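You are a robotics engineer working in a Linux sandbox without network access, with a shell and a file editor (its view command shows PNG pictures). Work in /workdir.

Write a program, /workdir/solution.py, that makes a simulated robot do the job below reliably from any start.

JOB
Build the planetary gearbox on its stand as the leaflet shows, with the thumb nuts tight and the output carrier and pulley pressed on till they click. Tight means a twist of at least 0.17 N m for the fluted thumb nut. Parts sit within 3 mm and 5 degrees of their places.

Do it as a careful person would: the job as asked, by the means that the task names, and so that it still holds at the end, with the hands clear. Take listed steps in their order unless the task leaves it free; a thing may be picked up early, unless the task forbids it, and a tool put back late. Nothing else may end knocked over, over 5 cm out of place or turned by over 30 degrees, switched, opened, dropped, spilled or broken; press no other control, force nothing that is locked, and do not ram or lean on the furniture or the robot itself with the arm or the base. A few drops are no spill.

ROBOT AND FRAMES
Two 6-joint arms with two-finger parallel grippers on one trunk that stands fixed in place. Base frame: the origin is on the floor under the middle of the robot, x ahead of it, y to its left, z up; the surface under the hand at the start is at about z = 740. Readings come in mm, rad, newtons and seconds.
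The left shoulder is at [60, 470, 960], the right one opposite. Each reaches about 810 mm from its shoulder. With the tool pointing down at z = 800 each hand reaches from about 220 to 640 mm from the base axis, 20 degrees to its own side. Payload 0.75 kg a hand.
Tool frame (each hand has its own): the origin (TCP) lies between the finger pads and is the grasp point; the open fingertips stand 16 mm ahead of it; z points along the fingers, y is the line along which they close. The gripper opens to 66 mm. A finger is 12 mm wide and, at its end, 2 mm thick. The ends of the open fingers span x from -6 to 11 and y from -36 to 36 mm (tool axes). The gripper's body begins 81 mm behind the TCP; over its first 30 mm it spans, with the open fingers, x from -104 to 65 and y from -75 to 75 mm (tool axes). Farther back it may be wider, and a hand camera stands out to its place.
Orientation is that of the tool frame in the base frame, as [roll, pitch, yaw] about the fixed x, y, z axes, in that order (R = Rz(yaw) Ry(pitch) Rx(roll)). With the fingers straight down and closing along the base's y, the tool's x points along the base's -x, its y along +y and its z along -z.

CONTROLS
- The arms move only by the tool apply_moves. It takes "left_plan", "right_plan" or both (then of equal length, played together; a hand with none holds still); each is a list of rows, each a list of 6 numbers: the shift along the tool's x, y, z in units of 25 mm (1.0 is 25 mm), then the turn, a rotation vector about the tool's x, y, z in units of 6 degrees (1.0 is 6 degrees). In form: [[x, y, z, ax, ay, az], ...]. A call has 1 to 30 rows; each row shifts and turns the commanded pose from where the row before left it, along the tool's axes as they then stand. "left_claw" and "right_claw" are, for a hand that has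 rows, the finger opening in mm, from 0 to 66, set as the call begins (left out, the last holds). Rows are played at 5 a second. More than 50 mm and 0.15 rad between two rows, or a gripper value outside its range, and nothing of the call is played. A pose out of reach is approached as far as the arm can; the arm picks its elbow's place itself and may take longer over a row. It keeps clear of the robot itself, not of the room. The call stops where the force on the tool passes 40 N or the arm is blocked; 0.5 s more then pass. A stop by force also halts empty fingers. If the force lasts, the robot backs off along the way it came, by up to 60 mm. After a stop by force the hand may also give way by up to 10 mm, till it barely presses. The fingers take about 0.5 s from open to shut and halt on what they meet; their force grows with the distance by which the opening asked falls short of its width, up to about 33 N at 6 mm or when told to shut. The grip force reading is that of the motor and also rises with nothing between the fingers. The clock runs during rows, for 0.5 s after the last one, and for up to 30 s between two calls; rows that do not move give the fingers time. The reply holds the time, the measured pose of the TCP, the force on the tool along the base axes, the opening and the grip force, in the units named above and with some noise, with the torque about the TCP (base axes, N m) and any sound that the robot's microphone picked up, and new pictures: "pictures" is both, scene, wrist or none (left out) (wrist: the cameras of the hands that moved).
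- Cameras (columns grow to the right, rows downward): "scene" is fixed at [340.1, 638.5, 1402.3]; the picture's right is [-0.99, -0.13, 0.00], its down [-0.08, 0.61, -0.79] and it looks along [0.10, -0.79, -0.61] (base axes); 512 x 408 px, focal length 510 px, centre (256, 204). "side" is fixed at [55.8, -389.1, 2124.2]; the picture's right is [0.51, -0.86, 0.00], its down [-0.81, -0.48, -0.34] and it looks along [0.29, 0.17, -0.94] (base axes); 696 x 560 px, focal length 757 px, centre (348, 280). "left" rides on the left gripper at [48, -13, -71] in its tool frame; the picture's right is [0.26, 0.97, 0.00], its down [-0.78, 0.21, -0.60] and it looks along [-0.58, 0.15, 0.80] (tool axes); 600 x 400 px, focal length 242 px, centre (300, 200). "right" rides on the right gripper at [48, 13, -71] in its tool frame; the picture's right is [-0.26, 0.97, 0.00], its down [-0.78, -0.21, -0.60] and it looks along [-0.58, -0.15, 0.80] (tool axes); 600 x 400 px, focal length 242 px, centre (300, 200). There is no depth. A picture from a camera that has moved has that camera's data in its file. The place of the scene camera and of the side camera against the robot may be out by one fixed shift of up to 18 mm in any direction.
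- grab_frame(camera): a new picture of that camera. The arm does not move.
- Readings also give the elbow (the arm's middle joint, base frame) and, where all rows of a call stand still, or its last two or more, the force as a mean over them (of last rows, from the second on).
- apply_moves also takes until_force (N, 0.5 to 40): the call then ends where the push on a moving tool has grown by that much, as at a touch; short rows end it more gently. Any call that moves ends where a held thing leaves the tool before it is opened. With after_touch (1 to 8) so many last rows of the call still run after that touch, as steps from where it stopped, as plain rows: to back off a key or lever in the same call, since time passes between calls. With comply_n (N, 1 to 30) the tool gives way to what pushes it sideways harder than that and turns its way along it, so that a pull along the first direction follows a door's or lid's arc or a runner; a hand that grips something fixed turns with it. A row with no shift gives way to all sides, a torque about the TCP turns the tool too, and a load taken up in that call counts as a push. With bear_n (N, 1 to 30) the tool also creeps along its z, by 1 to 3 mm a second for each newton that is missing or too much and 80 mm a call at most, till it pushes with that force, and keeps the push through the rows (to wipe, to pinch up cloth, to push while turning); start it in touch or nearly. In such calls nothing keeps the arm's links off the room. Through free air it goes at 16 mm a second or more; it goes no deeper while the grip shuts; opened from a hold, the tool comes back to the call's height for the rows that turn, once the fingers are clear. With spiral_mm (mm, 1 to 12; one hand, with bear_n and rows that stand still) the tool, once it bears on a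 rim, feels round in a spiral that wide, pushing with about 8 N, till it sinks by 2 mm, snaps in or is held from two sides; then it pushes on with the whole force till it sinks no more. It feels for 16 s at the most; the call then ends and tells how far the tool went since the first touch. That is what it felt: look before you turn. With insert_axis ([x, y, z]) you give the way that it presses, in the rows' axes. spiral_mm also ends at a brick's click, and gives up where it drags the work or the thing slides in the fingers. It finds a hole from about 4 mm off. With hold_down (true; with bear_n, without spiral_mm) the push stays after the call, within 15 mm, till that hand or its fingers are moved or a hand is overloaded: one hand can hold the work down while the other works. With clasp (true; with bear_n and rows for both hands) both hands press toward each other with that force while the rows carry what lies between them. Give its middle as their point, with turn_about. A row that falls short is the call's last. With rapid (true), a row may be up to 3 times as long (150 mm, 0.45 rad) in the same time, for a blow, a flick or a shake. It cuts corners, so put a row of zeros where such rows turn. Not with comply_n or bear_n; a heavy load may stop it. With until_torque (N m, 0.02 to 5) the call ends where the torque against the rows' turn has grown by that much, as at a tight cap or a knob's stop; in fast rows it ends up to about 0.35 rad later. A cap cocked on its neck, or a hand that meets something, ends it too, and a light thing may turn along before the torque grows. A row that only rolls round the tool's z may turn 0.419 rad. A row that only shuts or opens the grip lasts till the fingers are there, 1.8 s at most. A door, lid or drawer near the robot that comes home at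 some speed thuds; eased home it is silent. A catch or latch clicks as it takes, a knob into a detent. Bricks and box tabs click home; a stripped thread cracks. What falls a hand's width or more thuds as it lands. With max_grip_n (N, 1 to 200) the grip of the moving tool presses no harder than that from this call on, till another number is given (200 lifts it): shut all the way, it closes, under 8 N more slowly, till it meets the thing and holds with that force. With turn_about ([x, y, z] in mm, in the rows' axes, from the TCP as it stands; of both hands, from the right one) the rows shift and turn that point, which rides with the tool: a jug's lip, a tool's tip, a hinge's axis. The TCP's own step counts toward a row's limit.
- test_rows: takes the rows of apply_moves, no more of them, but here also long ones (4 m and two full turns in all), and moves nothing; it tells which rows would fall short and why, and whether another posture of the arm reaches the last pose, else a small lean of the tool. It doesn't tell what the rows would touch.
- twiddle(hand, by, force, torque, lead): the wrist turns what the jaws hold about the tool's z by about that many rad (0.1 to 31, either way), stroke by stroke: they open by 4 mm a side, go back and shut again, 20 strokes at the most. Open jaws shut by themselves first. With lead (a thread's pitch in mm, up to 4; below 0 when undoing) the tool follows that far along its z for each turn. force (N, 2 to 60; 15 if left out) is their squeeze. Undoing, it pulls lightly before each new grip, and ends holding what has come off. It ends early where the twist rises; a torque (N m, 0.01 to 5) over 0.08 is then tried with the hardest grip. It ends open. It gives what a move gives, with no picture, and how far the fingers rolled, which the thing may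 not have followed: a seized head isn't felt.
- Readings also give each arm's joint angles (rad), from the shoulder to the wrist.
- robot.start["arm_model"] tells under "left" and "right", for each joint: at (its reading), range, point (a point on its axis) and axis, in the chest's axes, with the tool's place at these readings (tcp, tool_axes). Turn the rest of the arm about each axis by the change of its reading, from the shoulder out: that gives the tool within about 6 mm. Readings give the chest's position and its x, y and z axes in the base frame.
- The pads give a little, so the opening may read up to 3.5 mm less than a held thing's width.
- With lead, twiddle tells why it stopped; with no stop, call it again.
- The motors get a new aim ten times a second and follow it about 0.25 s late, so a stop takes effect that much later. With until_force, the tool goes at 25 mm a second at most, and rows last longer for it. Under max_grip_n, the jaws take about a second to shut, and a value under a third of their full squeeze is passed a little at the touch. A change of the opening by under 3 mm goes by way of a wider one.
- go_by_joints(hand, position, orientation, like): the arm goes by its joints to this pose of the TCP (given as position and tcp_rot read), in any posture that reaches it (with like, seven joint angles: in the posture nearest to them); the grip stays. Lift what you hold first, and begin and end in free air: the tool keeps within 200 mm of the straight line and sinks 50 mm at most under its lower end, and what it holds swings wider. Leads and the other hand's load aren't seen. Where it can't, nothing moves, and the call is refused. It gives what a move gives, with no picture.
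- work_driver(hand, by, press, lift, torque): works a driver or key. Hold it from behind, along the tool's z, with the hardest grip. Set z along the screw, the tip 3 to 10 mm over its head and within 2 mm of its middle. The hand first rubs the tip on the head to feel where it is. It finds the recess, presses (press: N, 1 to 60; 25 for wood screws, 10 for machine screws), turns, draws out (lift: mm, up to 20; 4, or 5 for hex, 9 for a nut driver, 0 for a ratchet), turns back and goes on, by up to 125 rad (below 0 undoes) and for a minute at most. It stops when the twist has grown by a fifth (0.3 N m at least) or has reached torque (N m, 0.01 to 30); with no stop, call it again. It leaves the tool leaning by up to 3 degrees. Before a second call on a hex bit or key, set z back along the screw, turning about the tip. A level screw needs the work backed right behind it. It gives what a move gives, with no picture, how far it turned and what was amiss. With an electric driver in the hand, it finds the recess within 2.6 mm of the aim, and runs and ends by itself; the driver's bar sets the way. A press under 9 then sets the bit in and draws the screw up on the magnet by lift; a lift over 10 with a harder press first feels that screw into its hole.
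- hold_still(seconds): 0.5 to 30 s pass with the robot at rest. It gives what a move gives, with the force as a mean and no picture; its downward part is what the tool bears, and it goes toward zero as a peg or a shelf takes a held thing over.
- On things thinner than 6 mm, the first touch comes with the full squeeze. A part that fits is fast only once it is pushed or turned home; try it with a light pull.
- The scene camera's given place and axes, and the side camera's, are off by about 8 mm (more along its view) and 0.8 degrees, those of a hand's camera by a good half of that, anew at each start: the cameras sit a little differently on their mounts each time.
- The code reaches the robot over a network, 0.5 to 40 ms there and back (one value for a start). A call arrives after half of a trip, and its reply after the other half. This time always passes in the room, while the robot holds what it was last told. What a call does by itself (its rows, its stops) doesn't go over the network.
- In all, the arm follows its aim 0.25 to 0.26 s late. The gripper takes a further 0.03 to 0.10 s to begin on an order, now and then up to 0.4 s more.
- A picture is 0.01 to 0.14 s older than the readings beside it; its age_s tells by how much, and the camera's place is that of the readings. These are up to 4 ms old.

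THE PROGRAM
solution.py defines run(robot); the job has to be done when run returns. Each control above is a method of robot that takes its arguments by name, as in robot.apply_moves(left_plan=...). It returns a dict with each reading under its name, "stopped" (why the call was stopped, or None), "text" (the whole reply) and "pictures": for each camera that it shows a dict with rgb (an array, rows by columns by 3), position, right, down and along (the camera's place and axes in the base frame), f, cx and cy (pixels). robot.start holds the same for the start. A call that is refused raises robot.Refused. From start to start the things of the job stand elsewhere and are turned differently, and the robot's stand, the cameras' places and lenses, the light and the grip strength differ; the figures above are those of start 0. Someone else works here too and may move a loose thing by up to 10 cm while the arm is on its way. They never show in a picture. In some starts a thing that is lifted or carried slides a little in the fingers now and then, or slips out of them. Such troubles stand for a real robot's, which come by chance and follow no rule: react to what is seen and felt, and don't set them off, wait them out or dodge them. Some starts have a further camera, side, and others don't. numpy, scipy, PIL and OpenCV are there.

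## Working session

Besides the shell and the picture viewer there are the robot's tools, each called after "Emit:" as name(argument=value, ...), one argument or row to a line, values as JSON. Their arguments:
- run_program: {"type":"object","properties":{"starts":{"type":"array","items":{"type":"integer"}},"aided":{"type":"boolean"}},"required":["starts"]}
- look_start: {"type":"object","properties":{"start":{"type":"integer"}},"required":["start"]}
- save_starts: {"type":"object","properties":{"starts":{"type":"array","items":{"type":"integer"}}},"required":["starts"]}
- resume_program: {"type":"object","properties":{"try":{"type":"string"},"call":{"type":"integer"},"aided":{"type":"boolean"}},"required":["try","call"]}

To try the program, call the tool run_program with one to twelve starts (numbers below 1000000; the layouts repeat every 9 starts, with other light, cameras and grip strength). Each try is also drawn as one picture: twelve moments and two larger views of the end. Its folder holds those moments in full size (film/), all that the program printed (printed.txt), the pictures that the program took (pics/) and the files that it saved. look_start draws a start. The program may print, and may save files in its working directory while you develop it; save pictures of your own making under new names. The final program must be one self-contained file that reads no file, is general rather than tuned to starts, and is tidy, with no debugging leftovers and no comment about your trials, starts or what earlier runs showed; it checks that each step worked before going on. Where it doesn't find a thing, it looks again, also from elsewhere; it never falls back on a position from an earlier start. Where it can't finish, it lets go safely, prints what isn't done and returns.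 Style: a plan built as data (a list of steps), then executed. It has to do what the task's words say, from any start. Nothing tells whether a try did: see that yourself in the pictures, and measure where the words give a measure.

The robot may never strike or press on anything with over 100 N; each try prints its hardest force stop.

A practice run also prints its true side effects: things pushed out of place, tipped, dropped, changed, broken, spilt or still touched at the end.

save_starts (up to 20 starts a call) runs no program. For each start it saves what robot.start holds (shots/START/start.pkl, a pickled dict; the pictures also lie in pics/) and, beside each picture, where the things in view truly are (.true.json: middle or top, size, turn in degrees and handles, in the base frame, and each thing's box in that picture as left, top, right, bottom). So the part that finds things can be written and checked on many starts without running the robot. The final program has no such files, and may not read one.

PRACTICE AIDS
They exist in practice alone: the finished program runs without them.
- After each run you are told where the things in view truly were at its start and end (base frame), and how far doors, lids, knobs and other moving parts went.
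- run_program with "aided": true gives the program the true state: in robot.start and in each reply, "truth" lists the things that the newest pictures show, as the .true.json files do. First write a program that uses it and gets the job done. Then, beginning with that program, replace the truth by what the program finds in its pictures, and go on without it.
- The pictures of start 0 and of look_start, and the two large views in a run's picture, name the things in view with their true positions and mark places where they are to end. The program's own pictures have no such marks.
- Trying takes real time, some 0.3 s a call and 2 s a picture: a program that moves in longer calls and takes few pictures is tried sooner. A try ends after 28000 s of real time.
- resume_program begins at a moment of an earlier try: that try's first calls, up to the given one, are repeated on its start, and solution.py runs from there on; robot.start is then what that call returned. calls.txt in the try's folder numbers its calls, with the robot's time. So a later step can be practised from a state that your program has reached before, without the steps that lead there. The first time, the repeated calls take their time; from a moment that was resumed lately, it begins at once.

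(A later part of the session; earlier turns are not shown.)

```bash
cd /workdir && cat src/50_arm.py src/60_map.py
```

```text
# ---------------------------------------------------------------- an arm

UPPER_ARM, ELBOW_OFFSET, FOREARM, HAND = np.hypot(300, 60), np.arctan2(60, 300), 300.0, 199.7
LOWEST = np.array([-3.0, -1.75, ELBOW_OFFSET + 0.26, -2.95, -1.75, -2.95])
HIGHEST = np.array([3.0, 1.19, 3.0, 2.95, 2.1, 2.95])
STRAIGHT_WRIST = 0.2
SAG = np.array([0, -0.016, -0.002, 0, 0, 0])              # aim less joint angle, in the middle of the play
PLAY = np.array([0.0015, 0.014, 0.005, 0.002, 0.002, 0.002])
NO_LAG = np.zeros(6)
CRUISE = TABLE + 165                                      # the fingertips' height over everything on the table


def chain(q):
    """The tool pose as seen from the shoulder, and the axis and a point of each joint."""
    turret = rot_z(q[0])
    forearm = turret @ rot_y(q[1] + q[2])
    wrist = forearm @ rot_z(q[3])
    tool = wrist @ rot_y(q[4]) @ rot_z(q[5])
    elbow = UPPER_ARM * (turret @ rot_y(q[1] + ELBOW_OFFSET))[:, 2]
    centre = elbow + FOREARM * forearm[:, 2]
    axes = np.array([UP, turret[:, 1], turret[:, 1], forearm[:, 2], wrist[:, 1], tool[:, 2]])
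    return frame(centre + HAND * tool[:, 2], tool), axes, np.array([0 * UP, 0 * UP, elbow, centre, centre, centre])


def joints_for(T):
    """The inverse of chain, with the elbow up and the forearm always rolled to the same side."""
    centre = T[:3, 3] - HAND * T[:3, 2]
    span = norm(centre)
    bend = np.arccos(np.clip((span ** 2 - UPPER_ARM ** 2 - FOREARM ** 2) / (2 * UPPER_ARM * FOREARM), -1, 1))
    q0, q2 = np.arctan2(centre[1], centre[0]), bend + ELBOW_OFFSET
    q1 = np.arccos(centre[2] / span) - np.arctan2(FOREARM * np.sin(bend), UPPER_ARM + FOREARM * np.cos(bend)) - ELBOW_OFFSET
    M = (rot_z(q0) @ rot_y(q1 + q2)).T @ T[:3, :3]
    way = 1 if M[1, 2] > 0 else -1
    return np.array([q0, q1, q2, np.arctan2(way * M[1, 2], way * M[0, 2]), way * np.arccos(np.clip(M[2, 2], -1, 1)),
                     np.arctan2(way * M[2, 1], -way * M[2, 0])])


def nearest_twin(q, near):
    """Of the two wrist postures that give the same pose, the one nearer to a given one."""
    twins = near + wrap(np.array([q, q + [0, 0, 0, np.pi, -2 * q[4], np.pi]]) - near)
    return twins[norm(twins - near).argmin()]


def jacobian(q, point=np.zeros(3)):
    """How a point of the tool shifts and turns (base axes) with each joint."""
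    T, axes, places = chain(q)
    return np.r_[np.cross(axes, carry(T, point) - places).T, axes.T]


def to_spare(q):
    """How far each joint is from its limits, and the wrist from being straight."""
    spare = np.minimum(q - LOWEST, HIGHEST - q)
    spare[4] = min(spare[4], abs(q[4]) - STRAIGHT_WRIST)
    return spare


class Mishap(Exception):
    """This attempt has failed, but another may work."""


class Arm:
    """One arm: its readings, what it was last told, and how it truly differs from its readings."""
    # The spread of self.errors: joint offsets, droop of four joints, the shoulder's place, the camera's mount.
    SPREAD = np.r_[[0.04] * 6, [0.02] * 4, 2, 2, 4, [0.4] * 3, [0.003] * 3]

    def __init__(self, robot, side):
        self.robot, self.side = robot, side
        self.signs = np.array([-1, 1, 1, -1, 1, -1]) if side == "left" else np.ones(6)
        self.shoulder = np.array(robot.start["chest position"]) + [60, 470 if side == "left" else -470, 0]
        self.errors, self.mount, self.play = np.zeros(len(self.SPREAD)), None, np.zeros(6)
        self.usual_share = 0.66         # of a part's edges, this hand's camera makes out so many
        self.sounds = []
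        self.load, self.least_gap = np.zeros((0, 3)), 0.0       # points of what it carries, and the gap that shows it there
        self.read(robot.start)
        self.aim = self.q

    # ---- geometry

    def nominal(self, q):
        return shifted(chain(q)[0], self.shoulder)

    def bent(self, q, errors):
        """By how much the links stand off from the joint readings."""
        T, axes, places = chain(q)
        levers = np.cross(axes[1:5], carry(T, [0, 0, -100]) - places[1:5])[:, 2] / 1000
        return errors[:6] + np.r_[0, errors[6:10] * levers, 0]

    def tool(self, q=None, errors=None):
        q, errors = self.q if q is None else q, self.errors if errors is None else errors
        return shifted(self.nominal(q + self.bent(q, errors)), errors[10:13])

    def eye(self, errors=None):
        return self.mount @ from_twist((self.errors if errors is None else errors)[13:])

    def solve(self, T, near=None):
        """The joint readings for a tool pose: in the usual posture, or with the wrist as near as can be to a given one."""
        q = joints_for(shifted(T, -self.shoulder - self.errors[10:13]))
        q = q if near is None else nearest_twin(q, near)
        return q - self.bent(q, self.errors)

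    def bearing(self, point):
        return np.arctan2(point[1] - self.shoulder[1], point[0] - self.shoulder[0])

    # ---- talking to the robot

    def read(self, reply):
        get = lambda name: np.array(reply[f"{self.side}_{name}"], float)
        q = get("joint angles")[[0, 1, 3, 4, 5, 6]] * self.signs
        T, told = self.nominal(q), Rotation.from_euler("xyz", get("tcp_rot"))
        miss = np.r_[get("position") - T[:3, 3], (told * Rotation.from_matrix(T[:3, :3].T)).as_rotvec(), np.zeros(6)]
        weights = 1 / np.r_[[0.07] * 3, [0.0005] * 9]
        self.q = q + np.linalg.lstsq(np.r_[jacobian(q), np.eye(6)] * weights[:, None], miss * weights, rcond=None)[0]
        self.force = get("mean force" if f"{self.side}_mean force" in reply else "contact_force")
        self.torque, self.gap, self.reply = get("torque"), float(get("finger_gap")), reply
        if reply.get("heard"):
            self.sounds.append(str(reply["heard"]))

    def push(self):
        """How hard the tool bears down, going by the shoulder's torque, in which friction shows least."""
        J = jacobian(self.q)[:, 1]
        return J @ np.r_[self.force, 1000 * self.torque] / J[2]

    def twist(self, point):
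        """The torque that the tool bears about the upright through a point."""
        return self.torque[2] + np.cross(self.tool()[:3, 3] - point, self.force)[2] / 1000

    def heard(self, *words):
        return any(word in sound for word in words for sound in self.sounds)

    def note_aim(self, aim):
        self.play = np.clip(self.play + (aim - self.aim) / PLAY, -1, 1)
        self.aim = aim

    def send(self, aims, claw=None, **options):
        """Plays these joint aims as rows, after the fingers have moved. Returns whether all of them were played."""
        rows, last = [self.aim] * (claw is not None), self.aim
        for aim in np.clip(aims, LOWEST - 0.13, HIGHEST + 0.1):
            speed = np.max([abs(jacobian(q) @ (aim - last)) for q in np.linspace(last, aim, 5)], 0)
            count = int(max(norm(speed[:3]) / 40, norm(speed[3:]) / 0.12, abs(aim - last).max() / 0.2)) + 1
            rows += list(np.linspace(last, aim, count + 1)[1:])
            last = aim
        if claw is not None:
            options[self.side + "_claw"] = float(np.clip(claw, 0, OPEN))
        for part in np.array_split(rows, (len(rows) + 29) // 30):
            poses = [self.nominal(q) for q in (self.aim, *part)]
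            plan = [(to_twist(inv(a) @ b) / np.repeat([25, rad(6)], 3)).tolist() for a, b in zip(poses, poses[1:])]
            self.read(self.robot.apply_moves(**{self.side + "_plan": plan}, **options))
            for aim in part:
                self.note_aim(aim)
            if self.reply.get("heard"): say("HEARD", self.reply.get("heard"))  # dev
            stopped = self.reply["stopped"] or "short" in self.reply["text"]
            if stopped:
                say("STOP", self.side, self.reply["stopped"], [l[-70:] for l in self.reply["text"].split("\n") if "short" in l], F(self.q, 2))  # dev
                self.note_aim(self.q)
            if self.gap < self.least_gap:
                self.unload()
                raise Mishap("it has slipped out of the fingers")
            if stopped:
                return False
        return True

    def unload(self):
        self.load, self.least_gap = np.zeros((0, 3)), 0.0

    def rest(self, rows=2, **options):
        return self.send([self.aim] * rows, **options)

    # ---- motion

    def lag(self):
        """The shift and turn (base axes) by which the tool trails its aim, beyond the usual sag and play."""
        aimed, got = chain(self.aim - SAG - PLAY * self.play)[0], chain(self.q)[0]
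        return np.r_[aimed[:3, 3] - got[:3, 3], to_twist(aimed @ inv(got))[3:]]

    def follow(self, goals, lag=None, **options):
        """Goes through these joint angles, allowing for play, and for the lag that there is now unless one is given."""
        ahead, aims, play = from_twist(self.lag() if lag is None else lag), [], self.play
        for q, step in zip(goals, np.diff([self.q, *goals], axis=0)):
            play = np.clip(play + step / 0.002, -1, 1)
            if lag is not NO_LAG:
                T = chain(q)[0]
                q = nearest_twin(joints_for(frame(T[:3, 3] + ahead[:3, 3], ahead[:3, :3] @ T[:3, :3])), q)
            aims.append(q + SAG + PLAY * play)
        return self.send(aims, **options)

    def relax(self, lag):
        """Stops pushing against whatever the tool touches, given the lag that it had in free air."""
        self.follow([self.q] * 2, lag)

    def line(self, goal, step=25.0, **options):
        start = self.tool()
        turn, shift = to_twist(inv(start) @ goal)[3:], goal[:3, 3] - start[:3, 3]
        count = int(max(norm(shift) / step, norm(turn) / 0.1)) + 1
        path = [self.q]
        for t in np.linspace(0, 1, count + 1)[1:]:
            path.append(self.solve(shifted(start @ from_twist(np.r_[0, 0, 0, turn * t]), shift * t), path[-1]))
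        return self.follow(path[1:], **options)

    def too_low(self, T):
        """By how much the gripper at T, or its load, is too low to pass over everything on the table."""
        skin = carry(T, np.vstack([both_fingers(FINGER_SKIN, self.gap), BODY_SKIN]))
        return max(0, CRUISE - 5 - skin[:, 2].min(), CRUISE - 48 - carry(T, self.load)[:, 2].min(initial=np.inf))

    def travel(self, goal, **options):
        """Goes by the joints from one pose at cruising height to another, without dipping between them.
        The forearm only rolls while the wrist is bent. Where the wrist is straight the arm may falter, and goes on."""
        for _ in range(6):
            end = self.solve(goal)
            path = np.linspace(self.q, end, int(max(abs(end - self.q) / [0.06, 0.06, 0.1, 0.15, 0.08, 0.15])) + 2)[1:]
            rolls = np.cumsum(np.r_[abs(path[:-1, 4]) > STRAIGHT_WRIST, 1])
            path[:, 3::2] = self.q[3::2] + (rolls / rolls[-1])[:, None] * (end - self.q)[3::2]
            for q in path[:-1]:
                T = self.tool(q)
                q[1] -= self.too_low(T) / norm(T[:2, 3] - self.shoulder[:2])
            if self.follow(path, NO_LAG, **options):
                return

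    def nudge(self, shift, turn=np.zeros(3), point=TIP, **options):
        """One small move of a point of the tool, which leaves the sticky shoulder alone where that will do."""
        weights = 1 / np.array([0.15, 0.15, 0.6, 0.007, 0.007, 0.007])
        J, want = jacobian(self.q, point) * weights[:, None], np.r_[shift, turn] * weights

        def best(free):
            A = J * free
            dq = np.linalg.solve(A.T @ A + np.eye(6) / 0.05 ** 2, A.T @ want)
            return dq, norm(A @ dq - want)

        dq, _ = best(np.ones(6))
        if dq[1] * self.play[1] < 0.8 * abs(dq[1]):
            spared, miss = best(np.array([1, 0, 1, 1, 1, 1]))
            dq = spared if miss < 1.5 else dq
        way = np.sign(dq) * (abs(dq) > 0.0003)
        return self.send([self.aim + dq + 0.75 * PLAY * (way - self.play * abs(way))] * 2, **options)

    def miss(self, goal, point=TIP):
        """The shift of the point and the turn that would bring the tool to the goal."""
        T = self.tool()
        return carry(goal, point) - carry(T, point), Rotation.from_matrix(goal[:3, :3] @ T[:3, :3].T).as_rotvec()

    def settle(self, goal, across=0.5, upward=1.0, point=TIP, tries=8):
        """Nudges the tool till it is this near to the goal."""
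        for _ in range(tries):
            shift, turn = self.miss(goal, point)
            if norm(shift[:2]) < across and abs(shift[2]) < upward and norm(turn) < 0.02:
                return True
            self.nudge(0.85 * shift, 0.85 * turn, point)
        return False


# ---------------------------------------------------------------- the map: one Kalman filter over both arms and all things

SHAPES = make_shapes()
PICTURE_NOISE = variances(0.3, 0.3, 0.3, 0.0015, 0.0015, 0.0015)
NEW_FOUND = variances(60, 60, 0.05, 0.001, 0.001, 0.5)
GOOD_SHARE = 0.62                       # of a camera's usual share


def fit_noise(view, shape, T):
    """How far a fit may be out for all its edges. Bright parts look a little larger, and so nearer, than they are."""
    depth = np.r_[carry(inv(T), view.pose[:3, 3]) * 0.3 / shape.radius, 0, 0, 0]
    return variances(0.08, 0.08, 0.15, 0.003, 0.003, 0.002) + np.outer(depth, depth)


class Thing:
    def __init__(self, kind, pose, slot):
        self.kind, self.shape, self.slot = kind, SHAPES[kind], slot
        self.pose = pose                # in the world, or in the tool frame of its holder
        self.holder, self.built_in = None, kind == "stand"

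    @property
    def world(self):
        return self.pose if self.holder is None else self.holder.tool() @ self.pose

    @property
    def loose(self):
        return self.holder is None and not self.built_in

    @property
    def place(self):
        return self.world[:3, 3]


class Map:
    def __init__(self, arms):
        size = len(Arm.SPREAD)
        self.arms, self.things, self.jitter = arms, [], np.zeros(6)
        self.slots = {arm.side: slice(6 + k * size, 6 + (k + 1) * size) for k, arm in enumerate(arms)}
        self.cov = variances(*np.ones(6), *np.tile(Arm.SPREAD, len(arms)))

    def all(self, kind):
        return [thing for thing in self.things if thing.kind == kind]

    def add(self, kind, pose, cov):
        size = len(self.cov)
        self.cov = np.pad(self.cov, (0, 6))
        self.things.append(Thing(kind, pose, slice(size, size + 6)))
        self.loosen(self.things[-1].slot, cov)
        return self.things[-1]

    def loosen(self, slot, cov):
        self.cov[slot], self.cov[:, slot] = 0, 0
        self.cov[slot, slot] = cov

    def put(self, thing, pose, cov, holder=None):
        thing.pose, thing.holder = pose, holder
        self.loosen(thing.slot, cov)

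    def doubt_everything(self):
        """Keeps the estimates as first guesses only, so that pictures can be weighed anew."""
        for slot in self.slots.values():
            self.loosen(slot, variances(*Arm.SPREAD))
        for thing in self.things:
            self.loosen(thing.slot, NEW_FOUND)

    def shake(self, thing, cov):
        self.cov[thing.slot, thing.slot] += cov

    def camera(self, view, errors=None):
        return view.arm.tool(view.q, errors) @ from_twist(self.jitter) @ view.arm.eye(errors)

    def begin(self, view):
        """Turns to a new picture."""
        self.jitter = np.zeros(6)
        self.loosen(slice(0, 6), PICTURE_NOISE)
        view.pose, errors = self.camera(view), view.arm.errors
        view.slopes = np.zeros((6, self.slots[self.arms[-1].side].stop))
        view.slopes[:, :6] = adjoint(inv(view.arm.eye()))
        view.slopes[:, self.slots[view.arm.side]] = np.stack(
            [to_twist(inv(view.pose) @ self.camera(view, errors + d)) for d in 1e-5 * np.eye(len(errors))], 1) / 1e-5

    def pose_in(self, view, thing):
        return view.pose @ inv(view.arm.eye()) @ thing.pose if thing.holder is view.arm else thing.world

    def in_the_way(self, view, T, shape, but=None):
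        """The things that may hide some of a shape at T."""
        eye, found = view.pose[:3, 3], []
        ray = T[:3, 3] - eye
        for other in self.things:
            pose = self.pose_in(view, other)
            middle = carry(pose, [0, 0, other.shape.top / 2]) - eye
            nearest = ray * np.clip(middle @ ray / (ray @ ray), 0, 1)
            if other is not but and norm(middle - nearest) < shape.radius + other.shape.radius + other.shape.top / 2:
                found.append((other.shape, pose))
        return found

    def in_view(self, view, thing):
        local = carry(inv(view.pose) @ self.pose_in(view, thing), [0, 0, thing.shape.top / 2])
        return 20 < local[2] < 330 and view.inside(view.pixels(local), -0.5 * view.f * thing.shape.radius / local[2])

    def doubt(self, view, T):
        """How unsure the camera's pose is, as a covariance of motions in the frame T."""
        H = adjoint(inv(T) @ view.pose) @ view.slopes
        return H @ self.cov[:H.shape[1], :H.shape[1]] @ H.T

    def has_shifted(self, view, thing, wide):
        """Whether the thing fits the picture better at some way from where it was. If so, it is put there."""
        self.begin(view)
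        T = self.pose_in(view, thing)
        cov = self.cov[thing.slot, thing.slot] + fit_noise(view, thing.shape, T)
        others = self.in_the_way(view, T, thing.shape, thing)
        stayed = match(view, thing.shape, T, cov, others, farthest=3)
        if stayed is not None and stayed.share > 0.9 * view.arm.usual_share and stayed.surprise < 3:
            return False
        spread = np.sqrt(np.diag(wide))
        guesses = yaw_guesses(thing.shape, 2 * spread[5]) + [way * spread * np.eye(6)[k] for k in (3, 4) for way in (-1.3, 1.3)]
        moved = match(view, thing.shape, T, wide, others, guesses)
        say("shifted?", stayed and F([stayed.share, stayed.surprise], 2), moved and F(moved.share, 2) + " " + F(moved.twist[:3]) + " " + F(deg(moved.twist[3:])))  # dev
        to_beat = 0 if stayed is None else stayed.share * (1.2 if stayed.surprise < 3 else 1)
        if moved is None or moved.share < max(GOOD_SHARE * view.arm.usual_share, to_beat):
            return False
        self.put(thing, thing.pose @ from_twist(moved.twist), wide / 9, thing.holder)
        return True

    def sight(self, view, thing, near=False):
        """Looks for the thing where it is expected, and learns from it. Returns the Fit, with .good set."""
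        T = self.pose_in(view, thing)
        H = np.zeros((6, len(self.cov)))
        H[:, :view.slopes.shape[1]] = -adjoint(inv(T) @ view.pose) @ view.slopes
        if thing.holder is view.arm:
            H[:, :self.slots[view.arm.side].stop - 6] = 0
        H[:, thing.slot] = np.eye(6)
        S = H @ self.cov @ H.T + fit_noise(view, thing.shape, T)
        guesses = yaw_guesses(thing.shape, 0 if near else 2 * np.sqrt(S[5, 5]))
        fit = match(view, thing.shape, T, S, self.in_the_way(view, T, thing.shape, thing), guesses, 4 if near else 45)
        if fit is None:
            return None
        fit.good = fit.share > GOOD_SHARE * view.arm.usual_share and fit.count > 20 and fit.surprise < 6
        if fit.good:
            view.arm.usual_share += 0.03 * (fit.share - view.arm.usual_share)
            gain = self.cov @ H.T @ np.linalg.inv(S)
            self.cov = self.cov - gain @ (S - np.linalg.inv(np.linalg.inv(S) + fit.information)) @ gain.T
            self.cov = (self.cov + self.cov.T) / 2
            change = gain @ fit.twist
            self.jitter = self.jitter + change[:6]
            for arm in self.arms:
                arm.errors = arm.errors + change[self.slots[arm.side]]
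            for other in self.things:
                other.pose = other.pose @ from_twist(change[other.slot])
            view.pose = self.camera(view)
        return fit
```

```bash
cd /workdir && cat src/65_finding.py src/67_locating.py src/70_planner.py
```

```text
# ---------------------------------------------------------------- finding things by colour and outline

# Log ratios of red to green and of green to blue, less those of the table.
COLOURS = {"table": (0, 0), "grey": (-0.11, -0.27), "blue": (-0.42, -0.7), "green": (-0.5, 0.15),
           "orange": (0.38, 0.22), "amber": (0.58, 0.75), "red": (0.62, -0.14), "yellow": (0.05, 0.46)}
FAMILIES = [("grey",), ("blue",), ("green",), ("orange", "amber", "red"), ("yellow",)]
COLOUR_OF = {"ring": "blue", "bridge": "green", "planet": "orange", "collar": "red", "sun": "yellow"}
TELLTALES = {"nut": (("yellow", "orange"), 0.008), "collar": (("red",), 0.15)}      # colours, and their least share
COUNTS = {kind: {"planet": 4, "nut": 3}.get(kind, 1) for kind in SHAPES}


def codes_of(names):
    return [list(COLOURS).index(name) for name in names]


def family_of(kind):
    return next(family for family in FAMILIES if COLOUR_OF.get(kind, "grey") in family)


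def disc_kernel(radius):
    return cv2.getStructuringElement(cv2.MORPH_ELLIPSE, (2 * radius + 1,) * 2)


def filled(mask):
    """The mask with its cracks closed and its holes filled."""
    mask = cv2.morphologyEx(mask.astype(np.uint8), cv2.MORPH_CLOSE, disc_kernel(2))
    return cv2.drawContours(mask, cv2.findContours(mask, cv2.RETR_EXTERNAL, cv2.CHAIN_APPROX_SIMPLE)[0], -1, 1, cv2.FILLED)


class Ground:
    """A picture laid out on the table's plane, as a grid of colour codes: 0 for the table, -1 where unseen."""
    STEP, CELLS = 1.25, 480

    def __init__(self, view):
        self.eye = view.pose[:3, 3]
        self.corner = self.eye[:2] - self.STEP * self.CELLS / 2
        points = self.points(np.moveaxis(np.indices((self.CELLS,) * 2), 0, -1))
        coarse = points[1::3, 1::3]
        seen = view.clear(coarse.reshape(-1, 3)).reshape(coarse.shape[:2]) & (norm(coarse - self.eye) < 1.65 * (self.eye[2] - TABLE))
        seen = cv2.erode(np.kron(seen, np.ones((3, 3), np.uint8)), disc_kernel(3)) > 0
        logs = np.log(cv2.GaussianBlur(view.sample(view.rgb, view.project(points)).astype(np.float32), (0, 0), 0.8) + 4)
        tint, self.light = -np.diff(logs, axis=-1), logs.mean(-1)
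        self.codes = np.full(seen.shape, -1)
        if seen.sum() < 500:
            return
        usual = np.median(tint[seen], axis=0)
        plain = (seen & (norm(tint - usual) < 0.1)).astype(np.float32)
        weight = cv2.blur(plain, (61, 61))[..., None]
        tint -= (cv2.blur(tint * plain[..., None], (61, 61)) + 0.02 * usual) / (weight + 0.02)
        self.codes[seen] = norm(tint[seen][:, None] - np.array(list(COLOURS.values()))).argmin(1)
        self.codes[seen & (self.codes == 0) & (self.light < np.median(self.light[seen]) - 0.9)] = 1

    def points(self, cells):
        xy = self.corner + self.STEP * np.asarray(cells, float)
        return np.concatenate([xy, np.full(xy.shape[:-1] + (1,), TABLE)], -1)

    def cells(self, points):
        """The cells that these points hide. Those beyond the grid fall on its border."""
        xy = self.eye[:2] + (points[..., :2] - self.eye[:2]) * (self.eye[2] - TABLE) / np.maximum(self.eye[2] - points[..., 2:], 10)
        return tuple(np.moveaxis(np.clip(np.round((xy - self.corner) / self.STEP).astype(int), 0, self.CELLS - 1), -1, 0))

    def heights(self, shape, T):
        """For each cell, the height at which the line of sight meets a shape at T, or 0."""
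        points, heights = carry(T, shape.cloud[::2]), np.zeros(self.codes.shape, np.float32)
        np.maximum.at(heights, self.cells(points), points[:, 2])
        return cv2.morphologyEx(heights, cv2.MORPH_CLOSE, disc_kernel(2))

    def cover(self, shape, T):
        """The cells that a shape at T hides, with those that show through it."""
        mask = np.zeros(self.codes.shape, np.uint8)
        mask[self.cells(carry(T, shape.cloud[::2]))] = 1
        return np.pad(filled(mask[1:-1, 1:-1]), 1) > 0

    def evidence(self, kind, things):
        """For each cell: 1 if it has this kind's colour and nothing known explains that, -1 if it has another colour
        that is explained. Also the height under which the cell tells nothing."""
        heights = [self.heights(thing.shape, thing.world) for thing in things]
        roof, explained = np.max(heights, 0), self.codes == 0
        for thing, own in zip(things, heights):
            showing, alike = (own > 0) & (own == roof), np.isin(self.codes, codes_of(family_of(thing.kind)))
            if (showing & alike).any() and thing.kind not in COLOUR_OF:
                alike &= abs(self.light - np.median(self.light[showing & alike])) < 0.45
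            explained |= alike & (cv2.dilate(showing.astype(np.uint8), disc_kernel(1)) > 0)
        new = cv2.morphologyEx((~explained).astype(np.uint8), cv2.MORPH_OPEN, np.ones((3, 3)))
        return np.where(np.isin(self.codes, codes_of(family_of(kind))), new, new - 1.0), np.where(self.codes < 0, np.inf, roof)

    def gone(self, thing, covered):
        """Whether a thing that wasn't made out is really away: its place is bare, or in plain sight."""
        cover = self.cover(thing.shape, thing.world)
        codes = self.codes[cover & ~covered]
        seen, steep = (codes >= 0).sum(), norm(thing.place[:2] - self.eye[:2]) < 0.6 * (self.eye[2] - TABLE)
        return seen > 0.9 * cover.sum() and steep or seen > 0.4 * cover.sum() and (codes == 0).sum() > 0.7 * seen

    def chart(self, clutter, known, loose):
        """Enters what this picture shows of bare table (0) and of unknown things (1) in the terrain's grid.
        What was unknown where a loose part now stands becomes unseen (-1)."""
        marks = cv2.morphologyEx(((self.codes > 0) & ~known).astype(np.uint8), cv2.MORPH_OPEN, disc_kernel(3)) + np.uint8(1)
        marks[(self.codes < 0) | known] = 0
        marks[loose] = 3
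        offset = self.corner - Terrain.CORNER
        marks = cv2.warpAffine(marks, np.array([[self.STEP, 0, offset[1]], [0, self.STEP, offset[0]]]), clutter.shape[::-1],
                               flags=cv2.INTER_NEAREST)
        clutter[:] = np.choose(marks, [clutter, 0, 1, -abs(clutter)])

    def blobs(self, known):
        """The patches of one colour outside the known cells, largest first, each with its family of colours."""
        found = []
        for family in FAMILIES:
            mask = cv2.morphologyEx(filled(np.isin(self.codes, codes_of(family)) & ~known), cv2.MORPH_OPEN, disc_kernel(2))
            count, labels, stats, _ = cv2.connectedComponentsWithStats(mask)
            found += [(stats[k, 4], family, labels == k) for k in range(1, count) if 60 < stats[k, 4] < 22000]
        return [blob[1:] for blob in sorted(found, key=lambda blob: -blob[0])]

    def overlap(self, blob, cover):
        cover = cover & (self.codes >= 0)
        return (blob & cover).sum() / max((blob | cover).sum(), 1)

    def lay(self, shape, blob, stance_):
        """The shape's pose, in this stance and at each of some yaws, that centres its cover on the blob."""
        middle = self.points(np.argwhere(blob).mean(0))
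        yaws = np.arange(0, shape.period - 0.01, min(rad(15), shape.period / 3)) if shape.period else [0.0]
        for yaw in yaws:
            T = upright(*middle, yaw) @ stance_
            for _ in range(2):
                cells = np.argwhere(self.cover(shape, T))
                if len(cells):
                    T = shifted(T, 0.9 * (middle - self.points(cells.mean(0))))
            yield self.overlap(blob, self.cover(shape, T)), T


def recognise(world, view, ground, blob, kinds):
    """The kind and pose of the part that fills a blob, or None."""
    best_score, best = 0, None
    grown = [cv2.dilate(blob.astype(np.uint8), disc_kernel(r)) > 0 for r in (4, 10)]
    around_it = ground.codes[grown[1] & ~grown[0]]
    if (around_it == 0).sum() < 0.35 * (around_it >= 0).sum():
        return None
    for kind in kinds:
        shape, (names, least) = SHAPES[kind], TELLTALES.get(kind, ((), 0))
        if np.isin(ground.codes[blob], codes_of(names)).mean() < least:
            continue
        if not 0.4 < blob.sum() * ground.STEP ** 2 / (0.36 * len(shape.relief)) < 4.5:
            continue
        for overlap, T in sorted(ground.lay(shape, blob, np.eye(4)), key=lambda laid: -laid[0])[:4]:
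            if overlap < 0.45:
                break
            doubt = variances(3, 3, 0.05, 0.001, 0.001, 0.12) + world.doubt(view, T)
            fit = match(view, shape, T, doubt, world.in_the_way(view, T, shape), yaw_guesses(shape, 0.12), 8)
            if fit is not None and fit.share > 0.78 * view.arm.usual_share and fit.count > 25:
                overlap = ground.overlap(blob, ground.cover(shape, fit.pose))
                if overlap > 0.55 and fit.share + 0.5 * overlap > best_score:
                    best_score, best = fit.share + 0.5 * overlap, (kind, upright(*fit.pose[:2, 3], TABLE, yaw_of(fit.pose)))
    return best


# ---------------------------------------------------------------- finding a part that may lie any way up

def directions(count):
    """Turns that point the z axis in so many directions, evenly spread, from straight up to straight down."""
    return [rot_z(2.39996 * k) @ rot_y(np.arccos(z)) for k, z in enumerate(np.linspace(1, -1, count))]


Guess = namedtuple("Guess", "score share pose")


class Locator:
    """Works out from several pictures how a part lies near a spot. Colours give the likely poses, and edges decide."""
    CELL, COUNTS = 2.0, (120, 120, 90)

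    def __init__(self, world, views, kind, spot):
        self.world, self.views, self.kind, self.shape = world, views, kind, SHAPES[kind]
        self.random, self.small = np.random.default_rng(0), self.shape.radius < 20
        self.probes = self.random.permutation(self.shape.cloud)[:160] - self.shape.middle
        self.corner = np.r_[np.asarray(spot) - self.CELL * self.COUNTS[0] / 2, TABLE - 9]
        points = (self.corner + self.CELL * np.moveaxis(np.indices(self.COUNTS), 0, -1)).astype(np.float32)
        total, count = np.zeros(self.COUNTS), np.ones(self.COUNTS)
        for view in views:
            ground = Ground(view)
            (evidence, roof), cells = ground.evidence(kind, world.things), ground.cells(points)
            in_sight = points[..., 2] > roof[cells] - 2
            total, count = total + evidence[cells] * in_sight, count + in_sight
        taken = points[..., 2] < TABLE
        for thing in world.things:
            if norm(thing.place[:2] - spot) < 220:
                taken |= thing.shape.solid(carry(inv(thing.world), points))
        self.likely = total / count
        self.room = self.CELL * np.where(taken, 0.5 - distance_transform_edt(taken), distance_transform_edt(~taken) - 0.5)
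        self.smooth = gaussian_filter(np.where(taken, -1.5, self.likely), 0.7).astype(np.float32)

    def cells(self, points):
        cells = np.clip(((points - self.corner) / self.CELL + 0.5).astype(np.int32), 0, np.array(self.COUNTS) - 1)
        return cells[..., 0], cells[..., 1], cells[..., 2]

    def peaks(self, within):
        """Where there is a lump of the right colour and about the right size that something could bear."""
        size = norm(self.probes).mean() / self.CELL
        lumps = np.maximum(self.likely, 0) * (self.room > 0)
        lumps = gaussian_filter(lumps, 0.45 * size) - gaussian_filter(lumps, (1.1 * size, 1.1 * size, 0.45 * size))
        lumps[(self.room < 0) | (self.room > 1.2 * self.shape.radius)] = 0
        peaks = np.argwhere((lumps == maximum_filter(lumps, int(2.5 * size))) & (lumps > 0.04))
        peaks = [peak for peak in peaks if norm(peak[:2] - np.array(self.COUNTS[:2]) / 2) * self.CELL < within]
        return [self.corner + self.CELL * peak for peak in sorted(peaks, key=lambda peak: -lumps[tuple(peak)])[:3]]

    def colour_scores(self, middles, turns):
        return self.smooth[self.cells(middles[:, None] + self.probes @ turns.transpose(0, 2, 1))].mean(1)

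    def colour_score(self, T):
        return self.colour_scores(carry(T, self.shape.middle)[None], T[None, :3, :3])[0]

    def climb(self, peak):
        """Poses near a peak that suit the colours, by many random walks uphill. Colours don't tell how a small part is turned."""
        turns = np.array(directions(130)) if self.small else Rotation.random(3000, self.random).as_matrix()
        middles = peak + self.random.normal(size=(len(turns), 3)) * self.shape.radius / 6
        scores = self.colour_scores(middles, turns)
        for stride in np.geomspace(4, 0.7, 140):
            steps = stride * self.random.normal(size=(2, len(scores), 3))
            tried = middles + 0.7 * steps[0], Rotation.from_rotvec(steps[1] * (not self.small) / self.shape.radius).as_matrix() @ turns
            new = self.colour_scores(*tried)
            better = new > scores
            middles[better], turns[better], scores[better] = tried[0][better], tried[1][better], new[better]
            keep = np.argsort(-scores)[:max(int(0.985 * len(scores)), 600)]
            middles, turns, scores = middles[keep], turns[keep], scores[keep]
        poses = [frame(middle - R @ self.shape.middle, R) for middle, R in zip(middles, turns)]
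        return poses if self.small else self.distinct(poses, 120)

    def distinct(self, poses, count):
        """The first so many of the poses that differ by more than an edge fit can make up for."""
        kept, marks = [], np.zeros((0, 8))
        for T in poses:
            spin = self.shape.turns * yaw_of(frame(axes=turn_between(T[:3, 2], UP) @ T[:3, :3]))
            mark = np.r_[carry(T, self.shape.middle) / 6, T[:3, 2] / 0.25, np.cos(spin), np.sin(spin)]
            if len(kept) < count and norm(marks - mark).min(initial=9) > 1:
                kept, marks = kept + [T], np.vstack([marks, mark])
        return kept

    def sights(self, T, limit):
        found = [(view, *visible_edges(view, self.shape, T, self.world.in_the_way(view, T, self.shape), limit))
                 for view in self.views]
        return [sight for sight in found if len(sight[1]) > 20]

    def rough_score(self, T):
        return 0.3 * self.colour_score(T) + sum(best_shift(*sight, 3)[1] for sight in self.sights(T, 120)) / len(self.views)

    def refine(self, T):
        """The pose near T that suits the edges best. It scores less if it hangs in the air or cuts into something."""
        middle = frame(self.shape.middle)
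        for blurs in ((3.5, 2.5, 1.8), (1.8, 1.2), (1.2, 0.9, 0.7)):
            sights = self.sights(T, 300)
            if len(sights) < 2:
                return Guess(-1.0, 0.0, T)
            fit = Fit(sights, T @ middle, variances(3, 3, 3, 0.2, 0.2, 0.2), blurs=blurs)
            T = fit.pose @ inv(middle)
        room = map_coordinates(self.room, (carry(T, self.shape.cloud) - self.corner).T / self.CELL, order=1, mode="nearest").min()
        score = fit.share * (fit.count / 700) ** 0.25 + 0.3 * self.colour_score(T) - 0.03 * max(abs(room) - 1.5, 0)
        return Guess(score, fit.share, T)

    def variants(self, T):
        """The pose turned over onto each side, and as it would come to rest on the table."""
        middle = frame(self.shape.middle)
        turns = [rot_z(a) @ rot_y(b) for a in rad([0, 90, 180, 270]) for b in rad([90, 180])] + [np.eye(3)]
        poses = [T @ middle @ frame(axes=R) @ inv(middle) for R in turns]
        return poses + [self.shape.rested(P) for P in poses if P[2, 3] < TABLE + 2 * self.shape.radius]

    def best_of(self, poses, count):
        spins = np.arange(0, self.shape.period - 0.01, 0.27) if self.small and self.shape.turns else [0.0]
        poses = sorted((T @ upright(0, 0, 0, spin) for T in poses for spin in spins), key=lambda T: -self.rough_score(T))
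        return [self.refine(T) for T in poses[:count]]

    def locate(self, within, hints=()):
        """The best Guess within so many mm of the spot, or None if it isn't good enough."""
        guesses = [self.refine(T) for T in hints]
        for peak in self.peaks(within):
            guesses += self.best_of(self.climb(peak), 30)
        for _ in range(2):
            guesses.sort(key=lambda guess: -guess.score)
            guesses += self.best_of([P for T in self.distinct([guess.pose for guess in guesses], 2) for P in self.variants(T)], 15)
        self.guesses = guesses  # dev
        return max(guesses, key=lambda guess: guess.score, default=None)


# ---------------------------------------------------------------- choosing arm, grip and stance

HEADINGS = rad(np.arange(0, 360, 5))
LEANS = rad([30, 34, 38, 42, 46, 50])
RELEASE = 5.0                           # by so much the fingers open to let go


def pinches(kind, heading):
    """Where the tips may pinch a part, for a heading in the part's frame."""
    height = FITTING[kind].pinch
    if kind == "ring":
        return [rot_z(heading) @ [3.0, side * 39.4, height] for side in (1, -1)]
    if kind == "carrier":
        behind = np.pi / 2 * (np.floor(heading / (np.pi / 2) + 0.01) + np.array([2, 3]))
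        return [rot_z(a) @ [PIN_CIRCLE, 0, height] for a in behind]
    return [height * UP]


class Terrain:
    """The height of the things on the table, widened by several margins."""
    CORNER, SIZE, MARGINS = np.array([230, -750]), (770, 1300), (0, 1, 2, 3, 4, 6, 8)

    def __init__(self, points, clutter):
        """Clutter (1, where 0 is bare table) is taken to rise from its edge as steeply as a leaning card."""
        depth = cv2.distanceTransform((clutter != 0).astype(np.uint8), cv2.DIST_L2, 3)
        heights = np.where(clutter == 1, TABLE + np.minimum(18 + 1.6 * depth, 250), TABLE - 2).astype(np.float32)
        heights[0] = TABLE - 2
        np.maximum.at(heights, self.cells(points), points[:, 2])
        self.grown = [cv2.dilate(heights, disc_kernel(m)) for m in self.MARGINS]

    def cells(self, points):
        return tuple(np.clip(np.round(points[:, :2] - self.CORNER).astype(int), 0, np.array(self.SIZE) - 1).T)

    def clearance(self, T, gap):
        """How far the gripper at T could move sideways before it met something; if negative, how deep it is in it."""
        skin = np.vstack([both_fingers(FINGER_SKIN, gap), BODY_SKIN])
        points = carry(T, skin)
        low, cells = points[:, 2] - np.minimum(0.06 * norm(skin[:, ::2] - TIP[::2]), 7), self.cells(points)
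        overlaps = [(heights[cells] - low).max() for heights in self.grown]
        return max((m for m, overlap in zip(self.MARGINS, overlaps) if overlap < 0), default=-overlaps[0])


def at_cruise(T):
    return shifted(T, UP * (CRUISE - carry(T, TIP)[2]))


def overlooking(T, radius):
    """The pose at cruising height from which the camera sees a thing at T's tip, just ahead of the fingers."""
    tip, heading, lean = stance(T)
    back = (CRUISE - tip[2]) * np.tan(lean - rad(29)) + min(radius, 25)
    return shifted(at_cruise(T), rot_z(heading) @ [-back, 0, 0])


def rating(arm, T, gaps, terrain, leeway=0.0):
    """How good a tool pose is, and the best of these openings: its clearance, less something for an awkward posture."""
    spare = np.minimum(to_spare(arm.solve(T)), to_spare(arm.solve(at_cruise(T))))
    tip, heading, _ = stance(T)
    skew = abs(wrap(heading - arm.bearing(tip)))
    if spare.min() < -leeway or skew > rad(100):
        return -np.inf, gaps[0]
    awkward = np.maximum(0, 1 - spare / [0.1, 0.1, 0.45, 0.2, 0.25, 0.2]) ** 2 @ [2, 2, 5, 2, 4, 2] + 0.6 * skew
    room, gap = max((terrain.clearance(T, gap), -gap) for gap in gaps)
    return (4 * np.sign(room) * np.sqrt(abs(room)) - awkward if room > -50 * leeway else -np.inf), -gap


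# How to take a part: the tool's pose in the part's frame, and the opening to come with.
Way = namedtuple("Way", "score arm hold gap")


class Ways:
    """The ways in which a kind of part can be held, each with a score for setting it on its seat so."""

    def __init__(self, arms, kind, seat, terrain):
        self.kind, self.width, self.terrain, self.holds = kind, FITTING[kind].width, terrain, []
        classes = max(1, round(SHAPES[kind].period / HEADINGS[1]) * (kind != "nut"))
        for arm in arms:
            for lean in LEANS:
                for points in zip(*(pinches(kind, heading) for heading in HEADINGS)):
                    holds = [leaning(point, heading, lean) for point, heading in zip(points, HEADINGS)]
                    puts = np.array([self.rate(arm, shifted(seat, -UP) @ hold, [RELEASE], terrain)[0] for hold in holds])
                    worst = np.minimum(puts, np.maximum(np.minimum(np.roll(puts, 1), np.roll(puts, -1)), -4))
                    puts = np.resize(((puts + worst) / 2).reshape(-1, classes).max(0), len(holds))
                    self.holds += [(arm, hold, put, 3 * abs(lean - rad(36))) for hold, put in zip(holds, puts)]
        self.attainable = max(put + 3 - steepness for _, _, put, steepness in self.holds)

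    def rate(self, arm, T, spares, terrain):
        """A rating with the fingers so much wider than the part. The shoulder can't bear the motor far out."""
        score, gap = rating(arm, T, [min(self.width + spare, OPEN) for spare in spares], terrain)
        reach = norm((carry(T, -HAND * UP) - arm.shoulder)[:2])
        return score - (self.kind == "motor") * max(reach - 550, 0) / 3, gap

    def best(self, pose, terrain, direct=True):
        """The best Way to take the part from this pose: to its seat if direct, else just to lift it."""
        ways = [Way(-np.inf, None, None, 0)]
        for arm, hold, put, steepness in self.holds:
            if put > -np.inf or not direct:
                take, gap = self.rate(arm, pose @ hold, (17, 12, 8), terrain)
                scores = (take, put if direct else take)
                ways.append(Way(min(scores) + 0.3 * max(scores) - steepness, arm, hold, gap))
        return max(ways, key=lambda way: way.score)


def choose_swing(arms, tip, gap, terrain):
    """The arm, the lean and the first and last heading of the widest clockwise stroke about an upright axis."""
    def runs(arm, lean):
        headings = arm.bearing(tip) + rad(np.arange(80, -80, -1.5))
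        poses = [leaning(tip, heading, lean) for heading in headings]
        free = [rating(arm, T, [gap], terrain)[0] > -np.inf for T in poses]
        bounds = np.flatnonzero(np.diff(np.r_[0, free, 0])).reshape(-1, 2)
        return [(arm, lean, headings[a], headings[b - 1]) for a, b in bounds]

    swings = [run for arm in arms for lean in rad([38, 42, 46, 50]) for run in runs(arm, lean)]
    return max(swings, key=lambda swing: swing[2] - swing[3] - 0.2 * swing[1], default=None)
```

```bash
cd /workdir && cat src/80_scout.py; cat x/dev_head.py; cat build.py
```

```text
# ---------------------------------------------------------------- looking about

VIEWPOINTS = [(x, y) for y in (-40, -180, -320, -460, 70, 210) for x in (290, 420, 550)]
PARKING = {"left": (330, 340), "right": (300, -420)}


class Unfinished(Exception):
    """The job can't go on."""


class Scout:
    """Keeps the map of the table up to date with the hands' cameras."""

    def __init__(self, robot):
        self.arms = [Arm(robot, side) for side in ("left", "right")]
        self.map, self.clutter = Map(self.arms), np.full(Terrain.SIZE, -1, np.int8)
        self.wanted, self.last_seen, self.view = ["stand"], {}, None

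    @property
    def stand(self):
        return self.map.all("stand")[0]

    def missing(self):
        return [kind for kind in self.wanted if len(self.map.all(kind)) < COUNTS[kind]]

    def terrain(self, but=None):
        return Terrain(np.vstack([carry(t.world, t.shape.relief) for t in self.map.things if t is not but]), self.clutter)

    def photograph(self, arm):
        arm.rest(pictures="wrist")
        self.view = View(arm)
        if arm.mount is None:
            arm.mount, _ = find_mount(self.view)

    def look(self, arm, scan=False):
        """Takes a picture and learns from it. Returns the things that were made out in it."""
        self.photograph(arm)
        return self.study(self.view, scan)

    def study(self, view, scan=False, near=False):
        """A scan also forgets what has gone, and takes in what is new."""
        self.map.begin(view)
        things = sorted(self.map.things, key=lambda t: (not t.built_in, t.holder is None, -t.shape.radius))
        fits = {t: self.map.sight(view, t, near) for t in things if self.map.in_view(view, t)}
        seen = {t for t, fit in fits.items() if fit is not None and fit.good}
        say("look", view.arm.side, *(f"{t.kind[:3]}{'*' * bool(t.holder)}:{f.share:.2f}/{f.surprise:.1f}" for t, f in fits.items() if f), "jit", F(self.map.jitter[:3]))  # dev
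        if scan:
            self.scan(view, seen, [t for t in fits if t not in seen and t.loose])
        return seen

    def scan(self, view, seen, doubtful):
        ground = Ground(view)

        def covered(things, margin=2):
            cells = np.zeros(ground.codes.shape, bool)
            for t in things:
                cells |= ground.cover(t.shape, t.world)
            return cv2.dilate(cells.astype(np.uint8), disc_kernel(margin)) > 0

        for thing in doubtful:
            if ground.gone(thing, covered(t for t in self.map.things if t is not thing and (t in seen or t.holder))):
                self.forget(thing)
        for family, blob in ground.blobs(covered(self.map.things)) if self.missing() else ():
            kinds = [kind for kind in SHAPES if family_of(kind) == family]
            found = recognise(self.map, view, ground, blob, kinds) if set(kinds) & set(self.missing()) else None
            if found and found[0] in self.missing():
                kind, pose = found
                for twin in self.map.all(kind):
                    if twin not in seen and twin.loose and norm(twin.place - pose[:3, 3]) < 28:
                        self.forget(twin)
                thing = self.map.add(kind, pose, NEW_FOUND)
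                fit = self.map.sight(view, thing, near=True)
                say("found", kind, F(thing.place), F(deg(yaw_of(thing.pose))), fit and round(fit.share, 2))  # dev
                if fit is not None and fit.good:
                    seen.add(thing)
                else:
                    self.map.things.remove(thing)
        ground.chart(self.clutter, covered(self.map.things, 5), covered((t for t in seen if t.loose), 5))

    def forget(self, thing):
        say("forget", thing.kind, F(thing.place))  # dev
        self.map.things.remove(thing)
        self.last_seen[thing.kind] = thing.place[:2]

    def chart_bare(self, thing):
        """Notes that there is bare table under a thing."""
        x, y = (thing.place[:2] - Terrain.CORNER).astype(int)
        cv2.circle(self.clutter, (int(y), int(x)), int(thing.shape.radius) + 15, 0, cv2.FILLED)

    def free_spots(self, thing, terrain):
        """Some spots of bare table with room for the thing, the nearest first."""
        room = cv2.distanceTransform(((terrain.grown[0] < TABLE) & (self.clutter == 0)).astype(np.uint8), cv2.DIST_L2, 5)
        spots = []
        for spot in sorted(10 * np.argwhere(room[::10, ::10] > thing.shape.radius + 12) + Terrain.CORNER,
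                           key=lambda spot: norm(spot - thing.place[:2])):
            if len(spots) < 8 and all(norm(spot - other) > 55 for other in spots):
                spots.append(spot)
        return spots

    def over(self, arm, spot, side=0):
        """A good pose for the hand at cruising height over a spot, or None. Side 0 faces ahead, side 1 faces away."""
        tip = np.r_[spot, CRUISE]
        headings = sorted(arm.bearing(tip) + rad(np.array([-42, -27, 27, 42])), key=abs, reverse=bool(side))
        poses = [leaning(tip, heading, rad(42)) for heading in headings]
        return next((T for T in poses if to_spare(arm.solve(T)).min() > 0.08), None)

    def go(self, arm, goal, **options):
        """Takes a hand to a pose at cruising height, with the other hand out of its way."""
        other = self.arms[arm is self.arms[0]]
        if norm(stance(other.tool())[0][:2] - PARKING[other.side]) > 40:
            other.travel(self.over(other, PARKING[other.side]))
        arm.travel(goal, **options)

    def search(self, done, promise):
        """Looks from the most promising viewpoint and the next, and then from their other side, till done."""
        for side in (0, 1):
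            spots = list(VIEWPOINTS)
            while spots and not done():
                spots.sort(key=promise)
                spot = spots.pop()
                arm = self.arms[spot[1] < 30]
                pose = self.over(arm, spot, side)
                if pose is not None:
                    self.go(arm, pose, claw=OPEN)
                    self.look(arm, scan=True)
        return done()

    def unseen(self, spot):
        """How much of the table ahead of a viewpoint has not been seen yet."""
        x, y = np.array(spot) - Terrain.CORNER
        return (self.clutter[x:x + 210, y - 110:y + 110] < 0).sum()

    def survey(self):
        """Finds the stand, learns from several pictures of it how each arm is bent, and then finds the parts."""
        if not self.search(lambda: not self.missing(), lambda spot: -norm(np.subtract(spot, (420, 0)))):
            raise Unfinished("the stand was not found")
        views = []
        for arm, way in zip(self.arms[::-1], (-1, 1)):
            for back, aside, side in ((150, 10, 0), (60, 60, 0), (60, 60, 1), (130, 90, 1)):
                pose = self.over(arm, self.stand.place[:2] + [-back, way * aside], side)
                if pose is not None:
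                    self.go(arm, pose)
                    self.look(arm)
                    views.append(self.view)
        for _ in range(3):
            self.map.doubt_everything()
            for view in views:
                self.study(view, near=True)
            self.stand.pose = max((self.stand.pose @ upright(0, 0, 0, rad(turn)) for turn in (0, 90, 180, 270)),
                                  key=lambda T: agreement(views, self.stand.shape, T))
        self.wanted, self.clutter[:] = list(COUNTS), -1
        for view in views:
            self.study(view, scan=True)
        self.search(lambda: not self.missing(), self.unseen)

    def find(self, kind):
        """The loose part of this kind that lies nearest to the stand."""
        loose = lambda: [t for t in self.map.all(kind) if t.loose]
        last = self.last_seen.get(kind, self.stand.place[:2])
        if not self.search(loose, lambda spot: -norm(np.add(spot, (70, 0)) - last)):
            raise Unfinished(f"the {kind} was not found")
        return min(loose(), key=lambda t: norm(t.place - self.stand.place))
import pickle, base64
NAMES={"bare stepper motor":'motor',"ring gear housing":'ring',"pinned planet carrier":'carrier',"sun gear":'sun',"planet gear":'planet',"output carrier":'output',"bearing bridge":'bridge',"fluted thumb nut":'nut',"sealed bearing":'bearing',"spacer collar":'collar',"belt pulley":'pulley'}
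def F(v,n=1): return ' '.join(f'{x:.{n}f}' for x in np.ravel(v))
NOTES=[];REC=[]
def say(*a): NOTES.append(f'[{REC[0].n if REC else 0}] '+' '.join(str(x) for x in a))
class Rec:
    def __init__(s,r): s.r=r;s.start=r.start;s.n=0;s.log=[];s.Refused=r.Refused;REC[:]=[s]
    def __getattr__(s,k):
        f=getattr(s.r,k)
        def g(**kw):
            o=f(**kw);s.n+=1;s.log.append((k,kw,{a:({c:{x:y for x,y in p.items() if x!='rgb'} for c,p in b.items()} if a=='pictures' else b) for a,b in o.items()}));return o
        return g
def get_state(job):
    m=job.map
    return dict(cov=m.cov,arms=[{k:v for k,v in a.__dict__.items() if k not in('robot','reply')} for a in job.arms],
        things=[(t.kind,t.pose,t.slot,t.holder and t.holder.side,{k:v for k,v in t.__dict__.items() if k not in('kind','shape','slot','pose','holder')}) for t in m.things],
        n=REC[0].n,clutter=cv2.imencode('.png',(job.clutter+1).astype('u1'))[1].tobytes(),last=job.last_seen,jitter=m.jitter,step=getattr(job,'step',0))
def set_state(job,st):
    for a,d in zip(job.arms,st['arms']): a.__dict__.update(d)
    for k,T,slot,h,d in st['things']:
        t=Thing(k,T,slot);t.__dict__.update(d);t.holder=h and job.arms[h=='right'];job.map.things.append(t)
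    job.map.cov=st['cov'];job.map.jitter=st['jitter'];job.last_seen=st['last'];job.step=st['step'];job.wanted=list(COUNTS)
    job.clutter=cv2.imdecode(np.frombuffer(st['clutter'],'u1'),0).astype('i1')-1
    if REC: REC[0].n=st['n']
    job.part=next((t for t in job.map.things if t.holder),None)
    if job.part: job.arm=job.part.holder
    for a in job.arms: a.sounds=[]
def mark(job,name):
    st=get_state(job);st['cov']=st['cov'].astype('f8');pickle.dump(st,open(f'state_{name}.pkl','wb'));say('MARK',name)
def truth(arm,thing):
    for t in sorted(arm.reply.get('truth',[]),key=lambda t:norm(np.array(t['centre'])-thing.place)):
        if NAMES.get(t['name'])==thing.kind: return f"truth {t['centre']} yaw {t['yaw']} tilt {t.get('tilt')}"
    return ''
def dev_run(robot,make,main):
    robot=Rec(robot);job=make(robot)
    try:
        if STATE: set_state(job,pickle.loads(base64.b64decode(STATE)))
        main(job)
    except Exception:
        import traceback;say(traceback.format_exc()[-900:]);print('CRASH')
    finally:
        open('notes.txt','w').write('\n'.join(NOTES)+'\n')
        pickle.dump(robot.log,open('log.pkl','wb'))

def _where(self):
    t=self.part;seat=self.seat();a=t.holder
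    v=to_twist(inv(seat)@(a.tool()@from_twist(self.map.jitter)@t.pose if a else t.pose));v[:3]=seat[:3,:3]@v[:3];v[3:]=seat[:3,:3]@v[3:]
    return 'off '+F(v[:3])+' | '+F(deg(v[3:]))+(' F '+F(a.force)+' push '+F(a.push())+' gap '+F(a.gap) if a else '')
Builder.where=_where
def steps(job,skip=lambda s:False,until=None):
    if not STATE: job.step=0
    try:
        for n,s in list(enumerate(PLAN))[job.step:]:
            job.step=n
            if skip(s): continue
            if until and until(s): return
            getattr(job,s[0])(*s[1:]);job.step=n+1;mark(job,s[0] if len(s)==1 else f'{s[1]}{(s+(0,))[2]}_{s[0]}')
        print('ALL DONE')
    except Unfinished as e: say('Unfinished',e);print('UNFINISHED',e)
    job.withdraw()
def run(robot): dev_run(robot,Builder,main)
import sys,glob,base64,pickle,re
src=''.join(open(f).read() for f in sorted(glob.glob('/workdir/src/*.py')))
if sys.argv[1:]==['final']:
    open('/workdir/solution.py','w').write(''.join(l for l in src.splitlines(True) if not l.rstrip().endswith('# dev')));sys.exit()
state=None;src+='\n\n'+open('/workdir/x/dev_head.py').read()
for f in sys.argv[1:]:
    if f.endswith('.pkl'): state=base64.b64encode(open(f,'rb').read()).decode();print('resume at call',pickle.load(open(f,'rb'))['n'])
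    else: src+='\n\n'+open(f).read()
open('/workdir/solution.py','w').write(src+f'\nSTATE={state!r}\n')
```

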